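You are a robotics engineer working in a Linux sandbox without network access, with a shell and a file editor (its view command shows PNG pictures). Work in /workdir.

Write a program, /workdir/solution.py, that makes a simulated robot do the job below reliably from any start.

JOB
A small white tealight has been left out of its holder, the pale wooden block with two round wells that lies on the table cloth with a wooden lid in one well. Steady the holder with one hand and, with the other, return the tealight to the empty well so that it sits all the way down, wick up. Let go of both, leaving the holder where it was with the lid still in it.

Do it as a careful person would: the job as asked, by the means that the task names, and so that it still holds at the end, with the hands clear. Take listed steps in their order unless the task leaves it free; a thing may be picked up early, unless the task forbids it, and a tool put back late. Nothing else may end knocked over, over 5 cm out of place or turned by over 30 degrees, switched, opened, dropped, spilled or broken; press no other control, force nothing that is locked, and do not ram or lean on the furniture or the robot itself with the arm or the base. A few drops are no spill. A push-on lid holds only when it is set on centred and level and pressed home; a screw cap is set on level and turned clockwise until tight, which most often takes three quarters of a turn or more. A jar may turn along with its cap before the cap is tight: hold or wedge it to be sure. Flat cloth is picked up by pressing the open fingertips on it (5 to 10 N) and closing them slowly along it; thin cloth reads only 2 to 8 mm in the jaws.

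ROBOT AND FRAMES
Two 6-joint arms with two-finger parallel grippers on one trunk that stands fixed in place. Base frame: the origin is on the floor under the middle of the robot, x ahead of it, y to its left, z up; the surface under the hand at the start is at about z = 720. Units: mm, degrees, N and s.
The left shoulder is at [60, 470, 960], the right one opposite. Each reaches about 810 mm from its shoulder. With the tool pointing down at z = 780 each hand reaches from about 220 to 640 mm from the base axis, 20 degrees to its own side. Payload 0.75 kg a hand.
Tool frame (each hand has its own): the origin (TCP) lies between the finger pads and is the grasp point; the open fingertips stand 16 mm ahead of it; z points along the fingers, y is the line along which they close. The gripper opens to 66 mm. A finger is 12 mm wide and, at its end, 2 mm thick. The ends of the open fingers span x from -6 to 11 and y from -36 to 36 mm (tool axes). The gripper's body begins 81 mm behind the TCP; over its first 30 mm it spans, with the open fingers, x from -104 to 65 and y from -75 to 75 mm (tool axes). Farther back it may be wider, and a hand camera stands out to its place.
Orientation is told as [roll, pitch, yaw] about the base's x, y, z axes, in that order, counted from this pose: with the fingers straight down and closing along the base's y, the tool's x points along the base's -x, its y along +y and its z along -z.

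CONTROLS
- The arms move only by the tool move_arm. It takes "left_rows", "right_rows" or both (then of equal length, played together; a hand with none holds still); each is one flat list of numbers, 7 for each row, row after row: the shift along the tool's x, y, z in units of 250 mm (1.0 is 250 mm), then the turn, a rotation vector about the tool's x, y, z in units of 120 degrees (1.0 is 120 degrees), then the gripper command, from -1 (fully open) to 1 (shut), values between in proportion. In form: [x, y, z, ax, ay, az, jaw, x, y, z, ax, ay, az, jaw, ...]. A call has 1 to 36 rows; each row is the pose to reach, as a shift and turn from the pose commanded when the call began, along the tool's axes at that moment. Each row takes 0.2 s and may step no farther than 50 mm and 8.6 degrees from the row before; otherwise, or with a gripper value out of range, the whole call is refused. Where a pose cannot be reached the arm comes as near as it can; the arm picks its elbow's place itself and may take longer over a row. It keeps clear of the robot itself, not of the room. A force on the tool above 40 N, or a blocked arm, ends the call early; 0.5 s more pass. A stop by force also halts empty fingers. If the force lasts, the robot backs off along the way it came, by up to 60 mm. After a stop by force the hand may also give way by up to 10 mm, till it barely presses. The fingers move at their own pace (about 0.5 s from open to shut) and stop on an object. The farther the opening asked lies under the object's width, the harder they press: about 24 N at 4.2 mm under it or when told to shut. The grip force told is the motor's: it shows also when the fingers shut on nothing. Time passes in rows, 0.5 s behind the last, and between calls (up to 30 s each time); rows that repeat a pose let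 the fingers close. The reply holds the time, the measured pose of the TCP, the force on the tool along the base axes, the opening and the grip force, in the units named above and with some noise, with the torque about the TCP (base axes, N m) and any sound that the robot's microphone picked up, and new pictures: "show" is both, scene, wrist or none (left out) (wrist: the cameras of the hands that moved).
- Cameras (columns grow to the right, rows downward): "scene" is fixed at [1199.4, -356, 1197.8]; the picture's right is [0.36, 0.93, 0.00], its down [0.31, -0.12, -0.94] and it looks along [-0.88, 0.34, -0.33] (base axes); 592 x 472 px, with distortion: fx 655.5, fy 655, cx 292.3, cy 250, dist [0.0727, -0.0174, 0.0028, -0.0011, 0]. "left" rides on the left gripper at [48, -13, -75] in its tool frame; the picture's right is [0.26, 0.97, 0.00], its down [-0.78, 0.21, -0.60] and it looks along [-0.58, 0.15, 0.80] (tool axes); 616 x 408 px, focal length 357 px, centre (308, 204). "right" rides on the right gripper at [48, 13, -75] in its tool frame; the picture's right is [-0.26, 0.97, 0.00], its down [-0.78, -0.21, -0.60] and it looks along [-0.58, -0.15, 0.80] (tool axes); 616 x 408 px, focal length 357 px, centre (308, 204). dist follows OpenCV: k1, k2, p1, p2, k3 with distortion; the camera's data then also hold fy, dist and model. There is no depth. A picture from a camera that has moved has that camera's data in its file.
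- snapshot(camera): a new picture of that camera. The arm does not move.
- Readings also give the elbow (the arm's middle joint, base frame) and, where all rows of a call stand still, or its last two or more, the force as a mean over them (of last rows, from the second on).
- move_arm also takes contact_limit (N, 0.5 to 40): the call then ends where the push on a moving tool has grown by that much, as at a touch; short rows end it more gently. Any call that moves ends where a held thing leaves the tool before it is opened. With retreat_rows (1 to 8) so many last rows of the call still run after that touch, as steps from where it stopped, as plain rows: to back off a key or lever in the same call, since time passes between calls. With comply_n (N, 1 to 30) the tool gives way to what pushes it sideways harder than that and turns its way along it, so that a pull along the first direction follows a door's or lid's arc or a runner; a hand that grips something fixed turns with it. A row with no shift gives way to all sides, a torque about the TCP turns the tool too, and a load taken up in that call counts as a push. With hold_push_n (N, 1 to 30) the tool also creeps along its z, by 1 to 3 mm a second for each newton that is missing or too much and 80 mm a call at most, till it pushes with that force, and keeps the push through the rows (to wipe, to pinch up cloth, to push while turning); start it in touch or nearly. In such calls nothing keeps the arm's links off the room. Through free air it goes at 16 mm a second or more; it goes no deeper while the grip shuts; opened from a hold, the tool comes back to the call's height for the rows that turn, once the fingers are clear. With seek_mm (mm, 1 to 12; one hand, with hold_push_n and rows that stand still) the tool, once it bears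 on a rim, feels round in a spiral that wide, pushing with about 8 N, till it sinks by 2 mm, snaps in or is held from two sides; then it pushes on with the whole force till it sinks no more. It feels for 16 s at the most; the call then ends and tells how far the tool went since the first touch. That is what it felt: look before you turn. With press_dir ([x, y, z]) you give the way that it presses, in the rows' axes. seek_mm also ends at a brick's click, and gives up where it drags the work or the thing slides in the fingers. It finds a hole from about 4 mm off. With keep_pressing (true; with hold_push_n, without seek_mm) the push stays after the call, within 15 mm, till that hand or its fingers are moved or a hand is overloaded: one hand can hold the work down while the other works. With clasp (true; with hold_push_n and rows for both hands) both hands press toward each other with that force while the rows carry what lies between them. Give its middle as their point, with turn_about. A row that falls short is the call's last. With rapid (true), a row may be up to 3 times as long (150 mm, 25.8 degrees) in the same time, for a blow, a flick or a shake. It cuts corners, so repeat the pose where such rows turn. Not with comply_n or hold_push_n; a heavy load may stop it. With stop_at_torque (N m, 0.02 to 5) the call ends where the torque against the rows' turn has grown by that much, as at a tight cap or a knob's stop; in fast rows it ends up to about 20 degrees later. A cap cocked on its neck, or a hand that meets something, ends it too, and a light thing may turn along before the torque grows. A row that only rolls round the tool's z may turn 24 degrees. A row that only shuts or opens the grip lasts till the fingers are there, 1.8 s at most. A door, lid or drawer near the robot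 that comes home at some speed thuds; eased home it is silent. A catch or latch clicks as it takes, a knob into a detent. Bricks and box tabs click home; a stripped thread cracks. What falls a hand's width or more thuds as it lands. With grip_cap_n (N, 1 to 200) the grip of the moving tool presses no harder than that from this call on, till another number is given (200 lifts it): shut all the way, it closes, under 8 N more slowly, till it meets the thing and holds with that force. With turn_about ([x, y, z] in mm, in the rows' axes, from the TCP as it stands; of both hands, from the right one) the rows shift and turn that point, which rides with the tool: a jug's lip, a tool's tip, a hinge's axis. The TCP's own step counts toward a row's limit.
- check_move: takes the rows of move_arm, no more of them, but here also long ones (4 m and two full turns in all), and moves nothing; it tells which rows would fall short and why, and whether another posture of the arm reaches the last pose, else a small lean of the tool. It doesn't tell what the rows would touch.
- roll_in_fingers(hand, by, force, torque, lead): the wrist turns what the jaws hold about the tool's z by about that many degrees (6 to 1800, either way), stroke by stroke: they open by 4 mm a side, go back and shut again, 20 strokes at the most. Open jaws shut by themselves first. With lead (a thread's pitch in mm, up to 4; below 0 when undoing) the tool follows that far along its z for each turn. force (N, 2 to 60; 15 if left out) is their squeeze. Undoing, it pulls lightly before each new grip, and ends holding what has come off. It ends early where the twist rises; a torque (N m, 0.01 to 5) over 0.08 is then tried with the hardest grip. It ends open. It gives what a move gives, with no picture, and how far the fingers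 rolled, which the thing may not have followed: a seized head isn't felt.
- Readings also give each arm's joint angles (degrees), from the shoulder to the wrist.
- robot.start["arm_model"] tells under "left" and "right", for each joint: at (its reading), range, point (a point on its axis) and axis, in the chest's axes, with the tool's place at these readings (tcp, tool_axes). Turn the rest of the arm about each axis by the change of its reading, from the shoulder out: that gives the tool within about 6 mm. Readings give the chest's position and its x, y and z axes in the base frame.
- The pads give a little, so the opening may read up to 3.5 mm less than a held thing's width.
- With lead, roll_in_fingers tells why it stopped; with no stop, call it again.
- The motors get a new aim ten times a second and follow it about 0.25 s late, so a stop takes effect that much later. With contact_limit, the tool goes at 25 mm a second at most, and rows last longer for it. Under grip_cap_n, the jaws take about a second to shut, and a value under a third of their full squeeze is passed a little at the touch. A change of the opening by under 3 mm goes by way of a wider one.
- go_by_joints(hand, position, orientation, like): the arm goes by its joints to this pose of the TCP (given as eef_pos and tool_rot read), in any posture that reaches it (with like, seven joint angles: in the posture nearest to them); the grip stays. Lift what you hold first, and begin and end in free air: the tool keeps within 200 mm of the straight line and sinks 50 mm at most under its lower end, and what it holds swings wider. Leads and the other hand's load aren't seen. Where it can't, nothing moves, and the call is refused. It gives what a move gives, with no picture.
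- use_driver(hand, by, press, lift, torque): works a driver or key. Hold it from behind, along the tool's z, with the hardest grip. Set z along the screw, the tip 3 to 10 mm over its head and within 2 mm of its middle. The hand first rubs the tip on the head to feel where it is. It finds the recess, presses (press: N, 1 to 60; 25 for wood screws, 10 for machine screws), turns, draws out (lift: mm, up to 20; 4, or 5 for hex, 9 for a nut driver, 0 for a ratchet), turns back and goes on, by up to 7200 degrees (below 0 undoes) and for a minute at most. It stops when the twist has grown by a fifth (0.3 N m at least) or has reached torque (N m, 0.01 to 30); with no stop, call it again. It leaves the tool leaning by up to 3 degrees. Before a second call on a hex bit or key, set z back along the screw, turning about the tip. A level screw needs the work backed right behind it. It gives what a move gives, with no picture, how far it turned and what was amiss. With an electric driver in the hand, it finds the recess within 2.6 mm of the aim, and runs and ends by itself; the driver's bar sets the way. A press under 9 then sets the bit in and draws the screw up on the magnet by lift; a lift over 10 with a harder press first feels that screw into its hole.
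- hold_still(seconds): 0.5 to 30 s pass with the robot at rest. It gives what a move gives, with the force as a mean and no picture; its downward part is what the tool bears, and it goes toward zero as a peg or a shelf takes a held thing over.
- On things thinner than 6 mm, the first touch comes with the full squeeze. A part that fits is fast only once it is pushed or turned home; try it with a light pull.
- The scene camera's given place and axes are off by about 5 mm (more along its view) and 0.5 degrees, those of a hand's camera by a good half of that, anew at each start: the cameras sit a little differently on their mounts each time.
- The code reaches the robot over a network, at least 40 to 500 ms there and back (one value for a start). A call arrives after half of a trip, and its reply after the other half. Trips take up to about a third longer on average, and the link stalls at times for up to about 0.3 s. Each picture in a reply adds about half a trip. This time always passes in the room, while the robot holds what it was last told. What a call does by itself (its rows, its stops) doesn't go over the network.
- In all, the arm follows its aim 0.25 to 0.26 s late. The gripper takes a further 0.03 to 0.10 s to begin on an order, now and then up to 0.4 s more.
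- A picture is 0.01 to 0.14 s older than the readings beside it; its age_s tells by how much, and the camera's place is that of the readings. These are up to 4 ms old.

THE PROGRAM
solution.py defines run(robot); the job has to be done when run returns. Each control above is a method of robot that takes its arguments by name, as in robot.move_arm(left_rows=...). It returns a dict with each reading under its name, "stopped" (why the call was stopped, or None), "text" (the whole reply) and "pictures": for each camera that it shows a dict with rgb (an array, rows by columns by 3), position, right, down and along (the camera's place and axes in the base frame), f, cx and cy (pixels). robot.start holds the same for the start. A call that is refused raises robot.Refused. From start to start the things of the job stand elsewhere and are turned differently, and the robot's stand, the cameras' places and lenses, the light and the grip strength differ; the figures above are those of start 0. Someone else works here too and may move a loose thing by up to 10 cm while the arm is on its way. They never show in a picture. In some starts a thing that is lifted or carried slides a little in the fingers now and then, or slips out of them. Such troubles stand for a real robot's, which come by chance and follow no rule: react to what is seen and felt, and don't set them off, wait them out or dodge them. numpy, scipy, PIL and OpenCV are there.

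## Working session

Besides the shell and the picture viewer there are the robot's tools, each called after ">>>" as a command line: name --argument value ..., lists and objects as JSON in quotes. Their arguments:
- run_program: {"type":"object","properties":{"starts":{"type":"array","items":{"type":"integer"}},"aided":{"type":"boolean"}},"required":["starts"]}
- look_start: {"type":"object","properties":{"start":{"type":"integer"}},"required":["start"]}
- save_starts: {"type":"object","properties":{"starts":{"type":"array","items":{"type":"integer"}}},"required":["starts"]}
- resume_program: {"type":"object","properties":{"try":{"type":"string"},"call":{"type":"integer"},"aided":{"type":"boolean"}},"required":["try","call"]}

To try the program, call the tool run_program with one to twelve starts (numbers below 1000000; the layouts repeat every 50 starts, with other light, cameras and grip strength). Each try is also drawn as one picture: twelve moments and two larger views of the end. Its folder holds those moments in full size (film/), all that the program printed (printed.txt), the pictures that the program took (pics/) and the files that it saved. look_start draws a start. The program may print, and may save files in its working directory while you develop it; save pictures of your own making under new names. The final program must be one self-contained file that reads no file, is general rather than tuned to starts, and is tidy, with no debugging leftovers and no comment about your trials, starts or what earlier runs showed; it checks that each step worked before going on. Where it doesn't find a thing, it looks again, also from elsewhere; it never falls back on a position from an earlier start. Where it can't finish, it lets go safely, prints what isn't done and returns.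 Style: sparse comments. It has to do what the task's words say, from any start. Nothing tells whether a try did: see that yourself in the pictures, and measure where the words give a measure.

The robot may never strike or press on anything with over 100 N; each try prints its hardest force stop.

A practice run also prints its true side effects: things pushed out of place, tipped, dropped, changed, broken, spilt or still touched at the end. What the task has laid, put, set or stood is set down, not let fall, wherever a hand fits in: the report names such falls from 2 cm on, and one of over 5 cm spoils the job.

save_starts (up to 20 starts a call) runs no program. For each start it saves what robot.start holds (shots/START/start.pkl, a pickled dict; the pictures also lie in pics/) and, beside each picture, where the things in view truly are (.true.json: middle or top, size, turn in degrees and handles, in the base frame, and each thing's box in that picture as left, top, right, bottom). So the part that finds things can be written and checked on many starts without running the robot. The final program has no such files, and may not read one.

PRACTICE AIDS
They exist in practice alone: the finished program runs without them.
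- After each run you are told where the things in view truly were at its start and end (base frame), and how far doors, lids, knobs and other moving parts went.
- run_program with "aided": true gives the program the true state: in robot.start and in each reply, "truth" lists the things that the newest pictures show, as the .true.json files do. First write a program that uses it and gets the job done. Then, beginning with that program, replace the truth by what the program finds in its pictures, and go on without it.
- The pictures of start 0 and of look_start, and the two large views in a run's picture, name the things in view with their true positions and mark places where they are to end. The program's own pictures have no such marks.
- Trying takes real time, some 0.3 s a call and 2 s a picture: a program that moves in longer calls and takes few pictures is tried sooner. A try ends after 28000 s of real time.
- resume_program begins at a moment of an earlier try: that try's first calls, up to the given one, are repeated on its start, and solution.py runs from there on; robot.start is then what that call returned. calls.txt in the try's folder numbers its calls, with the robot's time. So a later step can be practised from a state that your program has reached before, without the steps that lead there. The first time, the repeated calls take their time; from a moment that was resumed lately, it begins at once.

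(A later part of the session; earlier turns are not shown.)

```bash
cd /workdir; ls -la . dev runs; cat dev/vis.py
```

```text
.:
total 60
drwxr-xr-x  7 agent agent  4096 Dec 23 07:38 .
drwxr-xr-x 22 root  root   4096 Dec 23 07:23 ..
drwxr-xr-x  2 agent agent  4096 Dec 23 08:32 dev
-rw-r--r--  1 agent agent   714 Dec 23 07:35 lst.py
drwxr-xr-x  2 agent agent  4096 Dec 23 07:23 pics
drwxr-xr-x 14 agent agent  4096 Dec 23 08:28 runs
drwxr-xr-x 22 agent agent  4096 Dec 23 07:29 shots
-rw-r--r--  1 agent agent 27978 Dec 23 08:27 solution.py
drwxr-xr-x  3 agent agent  4096 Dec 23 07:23 start0

dev:
total 108
drwxr-xr-x 2 agent agent  4096 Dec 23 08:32 .
drwxr-xr-x 7 agent agent  4096 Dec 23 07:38 ..
-rw-r--r-- 1 agent agent 17565 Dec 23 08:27 V.py
-rw-r--r-- 1 agent agent   996 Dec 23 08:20 a2.py
-rw-r--r-- 1 agent agent  3706 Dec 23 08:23 arm.py
-rw-r--r-- 1 agent agent  2448 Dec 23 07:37 base.py
-rw-r--r-- 1 agent agent  3020 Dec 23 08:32 cal.py
-rw-r--r-- 1 agent agent  1126 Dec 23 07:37 e1.py
-rw-r--r-- 1 agent agent  1177 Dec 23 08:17 e2.py
-rw-r--r-- 1 agent agent  6707 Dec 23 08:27 e3.py
-rw-r--r-- 1 agent agent  3372 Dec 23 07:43 fingcal.py
-rw-r--r-- 1 agent agent   856 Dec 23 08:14 kin.py
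-rw-r--r-- 1 agent agent   357 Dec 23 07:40 mont.py
-rw-r--r-- 1 agent agent   901 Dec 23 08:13 t1.py
-rw-r--r-- 1 agent agent  1072 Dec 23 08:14 t2.py
-rw-r--r-- 1 agent agent  1046 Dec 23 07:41 t_fing.py
-rw-r--r-- 1 agent agent  2696 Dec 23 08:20 tools.py
-rw-r--r-- 1 agent agent 11316 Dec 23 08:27 vis.py
-rw-r--r-- 1 agent agent  6249 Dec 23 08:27 vis2.py

runs:
total 56
drwxr-xr-x 14 agent agent 4096 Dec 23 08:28 .
drwxr-xr-x  7 agent agent 4096 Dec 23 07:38 ..
drwxr-xr-x  4 agent agent 4096 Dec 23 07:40 002_start0
drwxr-xr-x  4 agent agent 4096 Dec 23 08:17 003_start0
drwxr-xr-x  4 agent agent 4096 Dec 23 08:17 003_start1
drwxr-xr-x  4 agent agent 4096 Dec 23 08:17 003_start2
drwxr-xr-x  4 agent agent 4096 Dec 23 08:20 004_start0
drwxr-xr-x  4 agent agent 4096 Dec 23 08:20 004_start1
drwxr-xr-x  4 agent agent 4096 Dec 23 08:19 004_start2
drwxr-xr-x  4 agent agent 4096 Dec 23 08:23 005_start4
drwxr-xr-x  4 agent agent 4096 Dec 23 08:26 006_start4
drwxr-xr-x  4 agent agent 4096 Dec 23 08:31 007_start15
drwxr-xr-x  4 agent agent 4096 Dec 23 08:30 007_start4
drwxr-xr-x  4 agent agent 4096 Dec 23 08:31 007_start7
import copy

import cv2
import numpy as np
from scipy.ndimage import gaussian_filter1d
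from scipy.spatial.transform import Rotation

TABLE_Z = 720.0
BLOCK = np.array([92.0, 45.0, 33.0])
BLOCK_ROUND = 1.0
WELL_R, WELL_X, WELL_DEPTH = 20.0, 21.5, 18.0
CUP_R, CUP_H, WAX_DROP, WICK_H = 19.0, 16.0, 2.0, 5.0
EX, EY, UP = np.eye(3)
LIGHT, WARM, BLUE = 0, 1, 2


def unit(v):
    return v / (np.linalg.norm(v, axis=-1, keepdims=True) + 1e-12)


def turn(rotvec_deg):
    return Rotation.from_rotvec(rotvec_deg, degrees=True).as_matrix()


def turn_of(R):
    return Rotation.from_matrix(R).as_rotvec(degrees=True)


def sample(image, uv):
    """Bilinear samples of a float image at points of any shape (..., 2)."""
    flat = uv.reshape(-1, 2).astype(np.float32)
    grid = np.resize(flat, (len(flat) // 1024 + 1, 1024, 2))
    out = cv2.remap(image, grid, None, cv2.INTER_LINEAR, borderMode=cv2.BORDER_REPLICATE)
    return out.reshape(-1)[:len(flat)].reshape(uv.shape[:-1])


class View:
    """A picture and its camera, with colours taken relative to the cloth."""

    def __init__(self, pic, mount=None):
        self.C = np.array(pic['position'], float)
        self.R = Rotation.from_matrix(np.array([pic['right'], pic['down'], pic['along']], float).T).as_matrix()
        if mount is not None:
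            self.C, self.R = self.C + self.R @ mount[0], self.R @ mount[1]
        self.f = np.array([pic['f'], pic.get('fy') or pic['f']], float)
        self.c = np.array([pic['cx'], pic['cy']]) - 0.5
        self.dist = pic.get('dist')
        rgb = cv2.GaussianBlur(np.asarray(pic['rgb'], np.float32), (0, 0), 0.6)
        self.size = np.array(rgb.shape[1::-1])
        rgb /= self.cloth_colour(rgb)
        self.light = rgb @ np.float32([0.3, 0.55, 0.15])
        self.warm = (rgb[..., 0] + rgb[..., 1]) / 2 - rgb[..., 2]
        self.red = rgb[..., 0] - rgb[..., 1]
        self.channels = [self.light, 1.5 * self.warm, np.ascontiguousarray(rgb[..., 2])]
        dark = (self.light < 0.36) & (cv2.blur(self.warm, (3, 3)) < 0.18 * self.light + 0.01)
        dark = cv2.morphologyEx(dark.astype(np.uint8), cv2.MORPH_OPEN, np.ones((7, 7), np.uint8))
        self.hidden = cv2.dilate(dark, np.ones((5, 5), np.uint8)).astype(np.float32)

    def cloth_colour(self, rgb):
        u, v = np.meshgrid(np.arange(2, self.size[0], 5), np.arange(2, self.size[1], 5))
        P = self.on_plane(np.stack([u, v], -1).astype(float), TABLE_Z)
        near = (abs(P[..., 0] - 480) < 230) & (abs(P[..., 1]) < 280)
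        px = rgb[v, u][near] if near.sum() > 150 else rgb[v, u].reshape(-1, 3)
        return np.maximum(np.median(px[px[:, 2] >= np.percentile(px[:, 2], 65)], 0), 20)

    def depth(self, P):
        return (P - self.C) @ self.R[:, 2]

    def project(self, P):
        q = (P - self.C) @ self.R
        xy = q[..., :2] / np.maximum(q[..., 2:], 1.0)
        if self.dist is not None:
            k1, k2, p1, p2, k3 = self.dist
            x, y = xy[..., 0], xy[..., 1]
            r2 = np.minimum(x * x + y * y, 1.5)
            xy = xy * (1 + r2 * (k1 + r2 * (k2 + r2 * k3)))[..., None] + np.stack(
                [2 * p1 * x * y + p2 * (r2 + 2 * x * x), p1 * (r2 + 2 * y * y) + 2 * p2 * x * y], -1)
        return xy * self.f + self.c

    def on_plane(self, uv, z):
        xy = (uv - self.c) / self.f
        if self.dist is not None:
            xy = xy / (1 + self.dist[0] * (xy ** 2).sum(-1, keepdims=True))
        ray = np.concatenate([xy, np.ones_like(xy[..., :1])], -1) @ self.R.T
        return self.C + ray * ((z - self.C[2]) / np.minimum(ray[..., 2:], -1e-3))

    def without(self, outline):
        """The same view with the convex hull of some points masked out."""
        other = copy.copy(self)
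        other.hidden = self.hidden.copy()
        hull = cv2.convexHull(np.round(np.clip(self.project(outline), -2000, 2000)).astype(np.int32))
        cv2.fillConvexPoly(other.hidden, hull, 1)
        cv2.polylines(other.hidden, [hull], True, 1, 5)
        return other

    def sees(self, uv):
        inside = ((uv > 2) & (uv < self.size - 3)).all(-1)
        return inside & (sample(self.hidden, uv) < 0.5)


def edge(points, along, outward, channel, sign, weight=1.0, pad=0.0):
    """Rows of a model's edge: point, tangent, outward way, channel, sign of the step, weight, rounding."""
    n = len(points)
    return np.c_[points, np.broadcast_to(along, (n, 3)), np.broadcast_to(outward, (n, 3)),
                 np.tile([channel, sign, weight, pad], (n, 1))]


def arc(centre, radius, angles, channel, sign, weight=1.0):
    out = np.c_[np.cos(angles), np.sin(angles), np.zeros(len(angles))]
    return edge(centre + radius * out, np.cross(UP, out), out, channel, sign, weight)


def holder_edges(eye):
    """Origin in the middle of the top face, x along the block."""
    angles = np.linspace(0, 2 * np.pi, 48, endpoint=False)
    parts = [arc(s * WELL_X * EX, WELL_R, angles, LIGHT, 1) for s in (-1, 1)]
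    middle, half = -UP * BLOCK[2] / 2, BLOCK / 2 - BLOCK_ROUND
    axes = np.eye(3)
    for k in range(3):
        i, j = (k + 1) % 3, (k + 2) % 3
        for si in (-1, 1):
            for sj in (-1, 1):
                rel = eye - middle
                if (si * rel[i] > half[i]) == (sj * rel[j] > half[j]):
                    continue
                at = middle + si * half[i] * axes[i] + sj * half[j] * axes[j]
                steps = np.linspace(-1, 1, round(BLOCK[k] / 4))[:, None] * (half[k] - 2.5)
                weight = 0.4 if at[2] < -BLOCK[2] + 2 else 0.7
                parts.append(edge(at + steps * axes[k], axes[k], si * axes[i] + sj * axes[j],
                                  WARM, -1, weight, BLOCK_ROUND))
    return np.vstack(parts)


def place_edges(view, E, R, t):
    P = E[:, :3] @ R.T + t
    uv = view.project(P)
    along = view.project(P + 0.5 * E[:, 3:6] @ R.T) - uv
    out = view.project(P + 0.5 * E[:, 6:9] @ R.T) - uv
    normal = unit(np.c_[-along[:, 1], along[:, 0]])
    normal *= np.where((normal * out).sum(1) < 0, -1, 1)[:, None]
    pad = E[:, 12] * view.f[0] / np.maximum(view.depth(P), 1)
    return P, uv + pad[:, None] * normal, normal


def match_edges(view, E, uv, normal, reach):
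    """Offset along each normal to the nearest strong step of the right sign, and its strength."""
    steps = np.arange(-reach - 2, reach + 2.01, 0.5)
    side = np.c_[-normal[:, 1], normal[:, 0]]
    grid = (uv[:, None, None] + steps[None, :, None, None] * normal[:, None, None]
            + np.array([-1.2, 0, 1.2])[None, None, :, None] * side[:, None, None])
    profile = np.choose(E[:, 9, None].astype(int), [sample(image, grid).mean(2) for image in view.channels])
    slope = np.zeros_like(profile)
    slope[:, 2:-2] = (profile[:, 4:] + profile[:, 3:-1] - profile[:, 1:-3] - profile[:, :-4]) / 3
    slope = np.where(E[:, 10, None] == 0, gaussian_filter1d(abs(slope), 2.0, axis=1), slope * E[:, 10, None])
    slope[sample(view.hidden, grid[:, :, 1]) > 0.5] = 0
    peak = np.zeros_like(slope, bool)
    peak[:, 3:-3] = (slope[:, 3:-3] >= slope[:, 2:-4]) & (slope[:, 3:-3] > slope[:, 4:-2])
    merit = np.where(peak, np.sqrt(np.maximum(slope, 0)) * np.exp(-0.5 * (steps / (reach + 1)) ** 2), 0)
    best = np.clip(merit.argmax(1), 1, len(steps) - 2)
    rows = np.arange(len(best))
    a, b, c = slope[rows, best - 1], slope[rows, best], slope[rows, best + 1]
    offset = steps[best] + 0.5 * np.clip(0.5 * (a - c) / np.minimum(a - 2 * b + c, -1e-6), -1, 1)
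    return offset, np.where(merit.max(1) > 0, b, 0)


def slide_edges(view, E, uv, normal, reach):
    """The shift in the picture at which the model's edges meet most steps."""
    blur = max(1.0, reach / 14)
    k = np.arange(-reach, reach + 0.1, blur)
    shifts = np.stack(np.meshgrid(k, k), -1).reshape(-1, 2)
    total = np.zeros(len(shifts))
    for channel, image in enumerate(view.channels):
        use = E[:, 9] == channel
        if use.any():
            image = cv2.GaussianBlur(image, (0, 0), blur)
            at, n = uv[use] + shifts[:, None], normal[use] * blur
            step = (sample(image, at + n) - sample(image, at - n)) * view.sees(at)
            step = np.where(E[use, 10] == 0, abs(step) / 2, step * E[use, 10])
            total += np.tanh(step / 0.08) @ E[use, 11]
    return shifts[np.argmax(total - 0.1 * total.max() * (shifts ** 2).sum(1) / reach ** 2)]


class Fit:
    def __init__(self, R, t, support=0.0, seen=0.0, cov=None):
        self.R, self.t, self.support, self.seen, self.cov = R, t, support, seen, cov


def fit_model(view, model, R, t, stiff, slide=0, reaches=(6, 4, 3, 2, 2)):
    """Fits a pose to the picture's edges; stiff is the 6 x 6 weight that holds it to the guess."""
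    R0, t0 = R, t
    if slide:
        E = model(R.T @ (view.C - t))
        P, uv, normal = place_edges(view, E, R, t)
        t = t + view.R[:, :2] @ (slide_edges(view, E, uv, normal, slide) / view.f) * view.depth(t)
    for reach in reaches:
        E = model(R.T @ (view.C - t))
        P, uv, normal = place_edges(view, E, R, t)
        visible = view.sees(uv)
        offset, strength = match_edges(view, E, uv, normal, reach)
        weight = E[:, 11] * visible * np.clip((strength - 0.006) / 0.025, 0, 1)
        J = np.stack([((view.project(P + 0.1 * a) - view.project(P)) * normal).sum(1) * 10 for a in np.eye(3)], 1)
        J = np.c_[J, np.radians(np.cross(P - t, J))]
        drift = np.r_[t - t0, turn_of(R @ R0.T)]
        step = np.zeros(6)
        for scale in np.array([1.0, 0.6, 0.4, 0.3]) * reach:
            w = weight / (1 + ((offset - J @ step) / scale) ** 2) ** 2
            A = J.T @ (J * w[:, None]) + stiff
            step = np.linalg.solve(A, J.T @ (w * offset) - stiff @ drift)
        R, t = turn(step[3:]) @ R, t + step[:3]
    agree = (abs(offset - J @ step) < 1.0) * weight
    fit = Fit(R, t, agree.sum() / max((E[:, 11] * visible).sum(), 1), visible.mean(), np.linalg.inv(A))
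    fit.debug = (E, P, uv, normal, offset - J @ step, weight, J)
    return fit


def stiffness(shift, tilt, spin):
    shift = np.broadcast_to(shift, 3)
    return np.diag(1 / np.array([*shift, tilt, tilt, spin], float) ** 2)


def finger_edges(eye):
    """The outline of the open fingers' ends in the tool frame."""
    parts = []
    for s in (-1, 1):
        back, front = np.array([-0.95, 32.7 * s, 15.75]), np.array([8.4, 32.9 * s, 16.25])
        k = np.linspace(2, 38, 12)[:, None]
        way = np.array([-0.36, 0.1 * s, -1])
        parts.append(edge(back + k * way, way, -EX, LIGHT, 1))
        parts.append(edge(np.linspace(back, front, 10)[1:-1], EX, UP, LIGHT, 1, 1.5))
        way = np.array([0.21, 0.4 * s, -1])
        parts.append(edge(front + [0, 1.55 * s, 0] + 0.9 * k * way, way, EX, LIGHT, 1))
    return np.vstack(parts)


def fit_mount(pic, p, R):
    """The hand camera's place and axes in the tool frame, from where it sees the open fingers."""
    view = View(pic)
    view.hidden[:] = 0
    view.channels[LIGHT] = np.log(view.light + 0.08) / 2
    fits = []
    for nearer in (0, -5, 5):
        t = p + nearer * view.R[:, 2]
        fits.append(fit_model(view, finger_edges, R, t, stiffness(4, 0.4, 0.4), slide=36, reaches=(8, 6, 4, 3, 2, 2)))
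    fit = max(fits, key=lambda f: f.support)
    back = R @ fit.R.T
    return view.R.T @ (p + back @ (view.C - fit.t) - view.C), view.R.T @ back @ view.R, fit.support
```

```bash
cd /workdir; cat dev/vis2.py; cat dev/arm.py
```

```text
CLOSE, RIM_R, FOOT_R, SIDE_R = 135.0, 19.0, 19.0, 19.0


def cup_edges(eye):
    """Origin in the middle of the tealight's rim, z along the wick."""
    facing = np.arctan2(eye[1], eye[0])
    graze = np.arccos(min(CUP_R / max(np.hypot(*eye[:2]), 1e-6), 1))
    close = np.linalg.norm(eye) < CLOSE
    near = facing + np.linspace(-1, 1, 26) * max(graze - 0.1, 0.05)
    far = facing + np.pi + np.linspace(-1, 1, 30) * (np.pi - graze - 0.15)
    parts = [arc(0, CUP_R, far, LIGHT, 0 if close else 1)]
    if not close:
        back = facing + np.pi + np.linspace(-1, 1, 24) * (np.pi - graze - 0.55)
        parts.append(arc(-WAX_DROP * UP, CUP_R - 0.3, back, LIGHT, -1))
    if graze > 0.4:
        parts.append(arc(0, RIM_R, near, LIGHT, 0) if close else arc(0, CUP_R, near, LIGHT, -1, 0.6))
        parts.append(arc(-CUP_H * UP, FOOT_R, near, BLUE, 0 if close else -1, 0.7))
        for a in (facing - graze, facing + graze):
            out = np.array([np.cos(a), np.sin(a), 0])
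            wall = SIDE_R * out - np.linspace(5, CUP_H - 1.5, 5)[:, None] * UP
            parts.append(edge(wall, UP, out, BLUE, 0 if close else -1, 0.5))
    return np.vstack(parts)


def cup_outline(fit):
    ring = arc(0, CUP_R, np.linspace(0, 2 * np.pi, 32), LIGHT, 0)[:, :3]
    return np.vstack([ring, ring - CUP_H * UP]) @ fit.R.T + fit.t


def wick_contrast(view, fit):
    """How much darker than the wax the wick is, and how far from white the wax is."""
    g = np.mgrid[-14:14.1:1, -14:14.1:1].reshape(2, -1).T
    g = g[np.hypot(*g.T) < 14]
    wax = view.project(np.c_[g, np.full(len(g), -WAX_DROP)] @ fit.R.T + fit.t)
    wax = wax[view.sees(wax)]
    if len(wax) < 100:
        return 0.0, 1.0
    level = np.median(sample(view.light, wax))
    stem = view.project(fit.t + (np.linspace(1.5, WICK_H - 1, 4) - WAX_DROP)[:, None] * fit.R[:, 2])
    scale = view.f[0] / view.depth(fit.t)
    shifts = np.mgrid[-2.5:2.6:0.25, -2.5:2.6:0.25].reshape(2, -1).T * scale
    at = stem + shifts[:, None]
    wick = np.where(view.sees(at), sample(view.light, at), level).mean(1).min()
    tint = np.hypot(np.median(sample(view.warm, wax)), np.median(sample(view.red, wax)))
    return 1 - wick / level, max(tint / level, 0.7 - level)


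SEARCH_X, SEARCH_Y = np.arange(230, 680, 1.5), np.arange(-300, 330, 1.5)


def top_view(view, image, z):
    x, y = np.meshgrid(SEARCH_X, SEARCH_Y, indexing='ij')
    P = np.stack([x, y, np.full_like(x, z)], -1)
    uv = view.project(P)
    return sample(image, uv), view.sees(uv) & (view.depth(P) > 40)


def ring_peaks(response, z, count):
    peaks = np.argwhere((response == cv2.dilate(response, np.ones((13, 13), np.uint8))) & (response > 0))
    peaks = peaks[np.argsort(-response[tuple(peaks.T)])][:count]
    return [np.array([SEARCH_X[i], SEARCH_Y[j], z]) for i, j in peaks]


def ring_kernel(radius, width):
    x, y = np.meshgrid(*[np.arange(-18, 19) * 1.5] * 2, indexing='ij')
    r = np.hypot(x, y) + 1e-6
    ring = np.exp(-0.5 * ((r - radius) / width) ** 2)
    return (ring / ring.sum()).astype(np.float32), (x / r).astype(np.float32), (y / r).astype(np.float32)


def loose(view):
    """How freely a thing on the table may seem to lie in this camera."""
    return stiffness((40, 40, 3), 0.7, 20) if view.dist is not None else stiffness((40, 40, 15), 4, 20)


def search_holder(view):
    z = TABLE_Z + BLOCK[2]
    light, valid = top_view(view, view.light, z)
    warm, _ = top_view(view, view.warm, z)
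    gx, gy = np.gradient(cv2.GaussianBlur(light, (0, 0), 1))
    norm = valid * (warm > 0.06) / (np.hypot(gx, gy) + 0.02)
    ring, cx, cy = ring_kernel(WELL_R, 2.0)
    wells = cv2.filter2D(gx * norm, -1, ring * cx) + cv2.filter2D(gy * norm, -1, ring * cy)
    best = None
    for well in ring_peaks(wells, z, 4):
        angles = np.radians(np.arange(0, 360, 5))
        ways = np.c_[np.cos(angles), np.sin(angles), 0 * angles]
        others = (well + 2 * WELL_X * ways)[:, :2] - [SEARCH_X[0], SEARCH_Y[0]]
        k = np.argmax(sample(wells, others[:, ::-1] / 1.5))
        fit = fit_model(view, holder_edges, turn(np.degrees(angles[k]) * UP), well + WELL_X * ways[k], loose(view),
                        reaches=(9, 7, 5, 4, 3, 2, 2))
        if fit.support > 0.75 and fit.seen > 0.65 and (best is None or fit.support * fit.seen > best.support * best.seen):
            best = fit
    return best


def empty_side(view, fit):
    """Positive where the well at +x is the empty one: its far wall stays dark all the way down."""
    eye = fit.R.T @ (view.C - fit.t)
    levels = []
    for s in (1, -1):
        g = np.mgrid[-17:17.1:1, -17:17.1:1].reshape(2, -1).T
        g = g[np.hypot(*g.T) < 17]
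        lid = np.c_[g + [s * WELL_X, 0], np.full(len(g), -8.0)]
        mouth = lid + (eye - lid) * (8 / (eye[2] + 8))
        uv = view.project(lid[np.hypot(mouth[:, 0] - s * WELL_X, mouth[:, 1]) < WELL_R - 2] @ fit.R.T + fit.t)
        uv = uv[view.sees(uv)] if len(uv) else uv
        if len(uv) < 40:
            return 0.0
        levels.append(np.mean(sample(view.light + 2 * view.red, uv)))
    return levels[1] - levels[0]


def cup_quality(view, fit):
    wick, tint = wick_contrast(view, fit)
    need = min(0.07 * view.f[0] / view.depth(fit.t), 0.2)
    return fit.support * min(wick / need, 1) * (tint < 0.13) * (fit.seen > 0.6)


def search_cup(view):
    z = TABLE_Z + CUP_H
    light, valid = top_view(view, view.light, z - 1)
    colour, _ = top_view(view, cv2.blur(np.hypot(view.warm, view.red), (3, 3)), z - 1)
    valid = cv2.erode((valid & (colour < 0.12) & (cv2.blur(light, (5, 5)) > 0.5)).astype(np.uint8), np.ones((3, 3)))
    detail = cv2.GaussianBlur(light, (0, 0), 0.6) - cv2.GaussianBlur(light, (0, 0), 1.6)
    detail = np.tanh((detail / 0.03) ** 2) * valid
    response = cv2.filter2D(detail, -1, ring_kernel(CUP_R - 0.5, 1.8)[0] - 0.7 * ring_kernel(12, 1.5)[0]
                            + 0.15 * ring_kernel(0, 2.5)[0])
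    best, quality = None, 0.5
    for t in ring_peaks(response, z, 6):
        scale = view.f[0] / view.depth(t)
        fit = fit_model(view, cup_edges, np.eye(3), t, loose(view), slide=max(5, 5 * scale), reaches=(5, 4, 3, 2, 2))
        if cup_quality(view, fit) > quality:
            best, quality = fit, cup_quality(view, fit)
    return best


DOWN = np.diag([-1.0, 1.0, -1.0])
JOINTS = [0, 1, 3, 4, 5, 6]
PLAY = np.array([0.13, 1.0, 0.35, 0.12, 0.22, 0.08])  # half of each joint's friction dead band, degrees
OPEN = 66.0


def lean(heading, tilt):
    """Tool axes with the fingers tilted from straight down toward a heading, closing level."""
    return turn(heading * UP) @ turn(-tilt * EY) @ DOWN


def heading_of(v):
    return np.degrees(np.arctan2(v[1], v[0]))


class Arm:
    """One arm: its readings, kinematics and the slack that friction leaves in its joints."""

    def __init__(self, name, start):
        self.name = name
        model, chest = start['arm_model'][name], np.array(start['chest position'], float)
        self.zero = np.array(model['at'])[JOINTS]
        self.points = np.array(model['point'])[JOINTS] + chest
        self.axes = unit(np.array(model['axis'])[JOINTS])
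        self.tcp = np.array(model['tcp']) + chest
        self.tool = Rotation.from_matrix(np.array(model['tool_axes']).T).as_matrix()
        self.shoulder = self.points[1]
        self.slack = np.zeros(6)
        self.opening = OPEN
        self.mount = None
        self.read(start)

    def read(self, reply):
        self.p = np.array(reply[self.name + '_eef_pos'], float)
        self.R = Rotation.from_euler('xyz', reply[self.name + '_tool_rot'], degrees=True).as_matrix() @ DOWN
        self.q = np.array(reply[self.name + '_joint angles'], float)[JOINTS]
        self.width = reply[self.name + '_gripper_width']
        self.grip = reply[self.name + '_grip_force']
        self.force = np.array(reply[self.name + '_contact_force'], float)

    def forward(self, q):
        R, t, axes, points = np.eye(3), np.zeros(3), [], []
        for axis, point, angle in zip(self.axes, self.points, q - self.zero):
            axes.append(R @ axis)
            points.append(R @ point + t)
            step = turn(axis * angle)
            t, R = t + R @ (point - step @ point), R @ step
        p = R @ self.tcp + t
        return p, R @ self.tool, np.vstack([np.radians(np.cross(axes, p - np.array(points))).T, np.transpose(axes)])

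    def rows(self, path):
        """Rows along a path of poses; each joint's aim leads it by its dead band."""
        q, (p, R) = self.q, (self.p, self.R)
        J = self.forward(q)[2]
        lead = J @ self.slack
        p0, R0 = p + lead[:3], turn(lead[3:]) @ R
        poses = []
        for p1, R1 in path:
            dq = np.linalg.solve(J.T @ J + 1e-3 * np.eye(6), J.T @ np.r_[p1 - p, turn_of(R1 @ R.T)])
            self.slack = np.where(abs(dq) > 0.015, np.sign(dq) * PLAY, self.slack)
            if not poses:
                lead = J @ self.slack
                poses.append((p + lead[:3], turn(lead[3:]) @ R))
            q, p, R = q + np.clip(dq, -25, 25), p1, R1
            J = self.forward(q)[2]
            lead = J @ self.slack
            poses.append((p + lead[:3], turn(lead[3:]) @ R))
        rows, last = [], np.zeros(6)
        for p, R in poses:
            row = np.r_[R0.T @ (p - p0), turn_of(R0.T @ R)]
            count = int(max(np.linalg.norm((row - last)[:3]) / 48, np.linalg.norm((row - last)[3:]) / 8.2)) + 1
            rows += list(np.linspace(last, row, count + 1)[1:])
            last = row
        return rows

    def line(self, p, R, step):
        spin = turn_of(R @ self.R.T)
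        count = int(max(np.linalg.norm(p - self.p) / step, np.linalg.norm(spin) / 5.5)) + 1
        return [(self.p + k * (p - self.p), turn(k * spin) @ self.R) for k in np.linspace(0, 1, count + 1)[1:]]

    def flat(self, rows):
        jaw = float(np.clip(1 - 2 * self.opening / OPEN, -1, 1))
        return [float(v) for row in rows for v in (*(row[:3] / 250), *(row[3:] / 120), jaw)]
```

```bash
cd /workdir; cat dev/e3.py; cat dev/tools.py; cat dev/mont.py
```

```text
import pickle
np.set_printoptions(precision=2, suppress=True, linewidth=200)
TIP = np.array([8.4, 0, 16.25])

class Job:
    def __init__(self, robot):
        self.robot = robot
        self.L, self.R = Arm('left', robot.start), Arm('right', robot.start)
        self.reply = robot.start
        self.log = []
        self.n = 0
    def take(self, reply, tag=''):
        self.reply = reply; self.n += 1
        for a in (self.L, self.R): a.read(reply)
        self.log.append((tag, self.n, {k: v for k, v in reply.items()}, {a.name: a.mount for a in (self.L, self.R)}))
        if reply['stopped']: print('   STOPPED', reply['stopped'])
    def send(self, rows, hold=1, tag='', **kw):
        n = max(len(r) for r in rows.values()) + hold
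        self.take(self.robot.move_arm(**{a.name + '_rows': a.flat(list(r) + [r[-1]] * (n - len(r))) for a, r in rows.items()}, **kw), tag)
    def go(self, goals, step=25, tag='', **kw):
        self.send({a: a.rows(a.line(*g, step)) for a, g in goals.items()}, tag=tag, **kw)
        for a, g in goals.items(): print(f'  [{self.n}] {self.reply["time_s"]}', a.name, tag, 'miss', a.p - g[0], turn_of(a.R @ g[1].T), 'F', a.force, a.width, a.grip)
    def grip(self, a, w, **kw):
        a.opening = w
        self.send({a: [np.zeros(6)]}, hold=2, tag='grip', **kw); print(f'  [{self.n}] grip', a.name, a.width, a.grip)
    def view(self, a):
        return View(self.reply['pictures'][a.name], a.mount)
    def truth(self):
        t = self.reply.get('truth') or []
        t = t['things'] if isinstance(t, dict) else t
        print('    truth', [(x['name'][:8], x['centre'], x['yaw'], x['tilt']) for x in t if x['name'] in ('tealight', 'wooden holder block')])

def oriented(view, H):
    if H.R[1, 0] < 0: H.R = H.R @ turn([0, 0, 180])
    return H

def level(R):
    axis = np.cross(UP, R[:, 2])
    return turn(unit(axis) * np.degrees(np.arcsin(np.linalg.norm(axis))))

def prepare(J):
    L, R = J.L, J.R; start = J.robot.start
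    for a in (L, R):
        a.mount = fit_mount(start['pictures'][a.name], a.p, a.R)[:2]
    V = View(start['pictures']['scene']); H = oriented(V, search_holder(V)); T = search_cup(V)
    def far(p): return np.linalg.norm((p - L.shoulder)[:2])
    well = H.t + WELL_X * H.R[:, 0]
    tilt = max(31, np.degrees(np.arcsin(np.clip((max(far(T.t), far(well)) - 575) / 210, 0, .8))))
    az = heading_of(well - L.shoulder); print('tilt', tilt, 'az', az)
    RR = lean(0, 54); pR = np.array([-27, 0, -20.]) - RR @ TIP
    u = turn(az * UP)[:, 0]
    J.go({L: (well - 45 * u + 80 * UP, lean(az, tilt)), R: (H.t + H.R @ (pR + [-45, 0, 75]), H.R @ RR)}, show='wrist', tag='near')
    V = J.view(L); HL = oriented(V, search_holder(V)); print('HL', HL.t, turn_of(HL.R), HL.support)
    V = J.view(R); H = oriented(V, search_holder(V)); print('H', H.t, turn_of(H.R), H.support)
    for off in ([-25, 0, 38], [-10, 0, 14], [0, 0, 0]):
        J.go({R: (H.t + H.R @ (pR + off), H.R @ RR)}, step=10, show='wrist', tag='holder')
        V = J.view(R); H = fit_model(V, holder_edges, H.R, H.t, stiffness(5, 1, 1), slide=20); print('H', H.t, turn_of(H.R), H.support, H.seen, 'off', H.R.T @ (R.p - H.t) - pR)
    J.grip(R, 0, grip_cap_n=15, show='both'); J.truth()
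    well = HL.t + WELL_X * HL.R[:, 0]
    J.go({L: (well - 15 * u + 42 * UP, level(HL.R) @ lean(az, tilt))}, show='wrist', tag='scout')
    V = J.view(L); HL = fit_model(V, holder_edges, HL.R, HL.t, stiffness(5, 2, 2), slide=30); print('HL', HL.t, turn_of(HL.R), HL.support, HL.seen)
    az = heading_of(T.t - L.shoulder); u = turn(az * UP)[:, 0]
    J.go({L: (T.t - 40 * u + 75 * UP, lean(az, tilt))}, show='wrist', tag='near')
    V = J.view(L); T = search_cup(V)
    if T is None:
        T = search_cup(View(J.robot.snapshot(camera='scene')['pictures']['scene']))
        J.go({L: (T.t - 40 * u + 75 * UP, lean(az, tilt))}, show='wrist', tag='near'); V = J.view(L); T = search_cup(V)
    offs = [[-20, 0, 45], [-8, 0, 22], [0, 0, 4], [0, 0, 0]]
    while offs:
        off = offs.pop(0)
        az = heading_of(T.t - L.shoulder); F = level(T.R) @ turn(az * UP); RL = lean(0, tilt); pL = np.array([-3, 0, -8.5]) - RL @ TIP
        J.go({L: (T.t + F @ (pL + off), F @ RL)}, step=10, show='wrist', tag='cup')
        V = J.view(L); T1 = fit_model(V, cup_edges, T.R, T.t, stiffness(5, 1, 20), slide=20)
        if cup_quality(V, T1) < .5 or np.linalg.norm(T1.t - T.t) > 8:
            print('lost'); J.go({L: (L.p + 40 * UP, L.R)}); T = search_cup(View(J.robot.snapshot(camera='scene')['pictures']['scene']))
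            az = heading_of(T.t - L.shoulder); u = turn(az * UP)[:, 0]
            J.go({L: (T.t - 40 * u + 75 * UP, lean(az, tilt))}, show='wrist', tag='near'); V = J.view(L); T1 = search_cup(V)
            offs = [[-20, 0, 45], [-8, 0, 22], [0, 0, 4], [0, 0, 0]]
        T = T1
        print('T', T.t, turn_of(level(T.R)), T.support, T.seen, 'off', F.T @ (L.p - T.t) - pL)
    J.grip(L, 0, grip_cap_n=15, show='wrist'); J.truth()
    return T, HL

class Held:
    def __init__(s, J, T):
        s.J = J; s.R, s.t = J.L.R.T @ T.R, J.L.R.T @ (T.t - J.L.p)
    def see(s, H=None):
        L = s.J.L; V = s.J.view(L)
        T = fit_model(V, cup_edges, L.R @ s.R, L.p + L.R @ s.t, stiffness(3, 3, 20), slide=8)
        s.R, s.t = L.R.T @ T.R, L.R.T @ (T.t - L.p); o = f'    cup {s.t} {s.R[:, 2] * 57.3} {T.support:.2f}'
        if H is not None:
            H = fit_model(V.without(cup_outline(T)), holder_edges, H.R, H.t, stiffness(3, .5, .5), slide=10)
            F = level(H.R) @ turn(heading_of(L.R[:, 2]) * UP)
            o += f' H {H.t} {turn_of(H.R)} {H.support:.2f} {H.seen:.2f} foot {F.T @ (T.t - CUP_H * T.R[:, 2] - H.t - WELL_X * H.R[:, 0])} axis {(F.T @ T.R[:, 2] * 57.3)[:2]}'
        print(o)
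        return T, H

def over(J, C, H, off, pitch=0):
    L = J.L; well = H.t + WELL_X * H.R[:, 0]; az = heading_of(well - L.shoulder)
    F = level(H.R) @ turn(az * UP); A = F @ turn(pitch * EY)
    y = unit(EY - C.R[:, 2] * C.R[1, 2]); B = np.c_[np.cross(y, C.R[:, 2]), y, C.R[:, 2]]
    R1 = A @ B.T
    return well + F @ off - R1 @ (C.t - CUP_H * C.R[:, 2]), R1

def run(robot):
    J = Job(robot); L, R = J.L, J.R
    try:
        T, H = prepare(J)
        C = Held(J, T); C.see()
        J.go({L: (L.p + 44 * UP, L.R)}, step=10, show='wrist', tag='lift'); J.truth(); C.see()
        for gap in (11, 5, 2, 2, -2, -6):
            J.go({L: over(J, C, H, np.array([0, 0, gap]))}, step=15 if gap > 10 else 2, show='wrist', tag='over'); J.truth()
            T, H = C.see(H)
        J.grip(L, 50, show='both'); J.truth()
        J.go({L: (L.p + 30 * UP, L.R)}, step=10, show='both', tag='after'); J.truth()
    finally:
        pickle.dump(J.log, open('log.pkl', 'wb'))
import json, pickle, glob, os, re, sys
import numpy as np, cv2
from scipy.spatial.transform import Rotation as Ro
np.set_printoptions(precision=2, suppress=True, linewidth=190)
R0 = np.diag([-1, 1, -1.])
NOM = {'left': (np.array([48, -12.8, -75.1]), np.array([0.256, 0.9667, 0.]), np.array([-0.5767, 0.153, 0.8025])),
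       'right': (np.array([48, 12.8, -74.7]), np.array([-0.256, 0.9667, 0.]), np.array([-0.5767, -0.153, 0.8025]))}
def load(png):
    p = json.load(open(png[:-4] + '.json')); p['rgb'] = cv2.imread(png)[..., ::-1].copy(); return p
def tool_of(d, h):
    return np.array(d[h + '_eef_pos'], float), Ro.from_euler('xyz', d[h + '_tool_rot'], degrees=True).as_matrix() @ R0
def truth_of(s):
    return {x['name']: x for x in json.load(open(f'shots/{s}/pics/000_scene.true.json'))['things']}
def draw(V, pic, fits, zoom=3, size=(200, 150), centre=None, flip=False, label=''):
    view, im = V, np.ascontiguousarray(pic['rgb'][..., ::-1])
    c = view.project(fits[0].t) if centre is None else np.array(centre)
    o = np.round(c - np.array(size) / 2)
    M = np.array([[zoom, 0, -o[0] * zoom], [0, zoom, -o[1] * zoom]], float)
    im = cv2.warpAffine(im, M, (int(size[0] * zoom), int(size[1] * zoom)), flags=cv2.INTER_CUBIC)
    for f in fits:
        E, P, uv, n, r, w, J = f.debug
        for u, ri, wi in zip(uv, r, w):
            col = (255, 0, 0) if wi < .1 else (0, 255, 0) if abs(ri) < 1 else (0, 0, 255)
            cv2.circle(im, tuple(np.round((u - o) * zoom * 8).astype(int)), 10, col, -1, cv2.LINE_AA, 3)
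    if flip: im = np.ascontiguousarray(im[::-1, ::-1])
    cv2.putText(im, label, (4, 14), 0, .5, (255, 0, 255), 1)
    return im
def mont(ims, cols, out='/tmp/a.png'):
    while len(ims) % cols: ims = ims + [np.zeros_like(ims[0])]
    cv2.imwrite(out, np.vstack([np.hstack(ims[i:i + cols]) for i in range(0, len(ims), cols)]))
def plot(series, w=290, h=190, title=''):
    im = np.full((h, w, 3), 255, np.uint8)
    X = np.concatenate([s[0] for s in series]); Y = np.concatenate([s[1] for s in series])
    x0, x1, y0, y1 = X.min(), X.max() + 1e-9, Y.min(), Y.max() + 1e-9
    f = lambda x, y: (int(35 + (x - x0) / (x1 - x0) * (w - 42)), int(h - 16 - (y - y0) / (y1 - y0) * (h - 32)))
    if y0 < 0 < y1: cv2.line(im, f(x0, 0), f(x1, 0), (200, 200, 200))
    for x, y, c, line in series:
        for i in range(len(x)):
            cv2.circle(im, f(x[i], y[i]), 2, c, -1)
            if line and i: cv2.line(im, f(x[i - 1], y[i - 1]), f(x[i], y[i]), c)
    for t, p in ((f'{y1:.2f}', (0, 20)), (f'{y0:.2f}', (0, h - 16)), (f'{x0:.1f}', (30, h - 3)), (f'{x1:.1f}', (w - 35, h - 3)), (title, (80, 11))):
        cv2.putText(im, t, p, 0, .38, (0, 0, 0))
    return im
import sys
from PIL import Image
out, cols = sys.argv[1], int(sys.argv[2])
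ims = [Image.open(f).convert('RGB') for f in sys.argv[3:]]
w = max(i.size[0] for i in ims); h = max(i.size[1] for i in ims)
M = Image.new('RGB', (w * cols, h * ((len(ims) + cols - 1) // cols)))
for i, im in enumerate(ims): M.paste(im, ((i % cols) * w, (i // cols) * h))
M.save(out)
```

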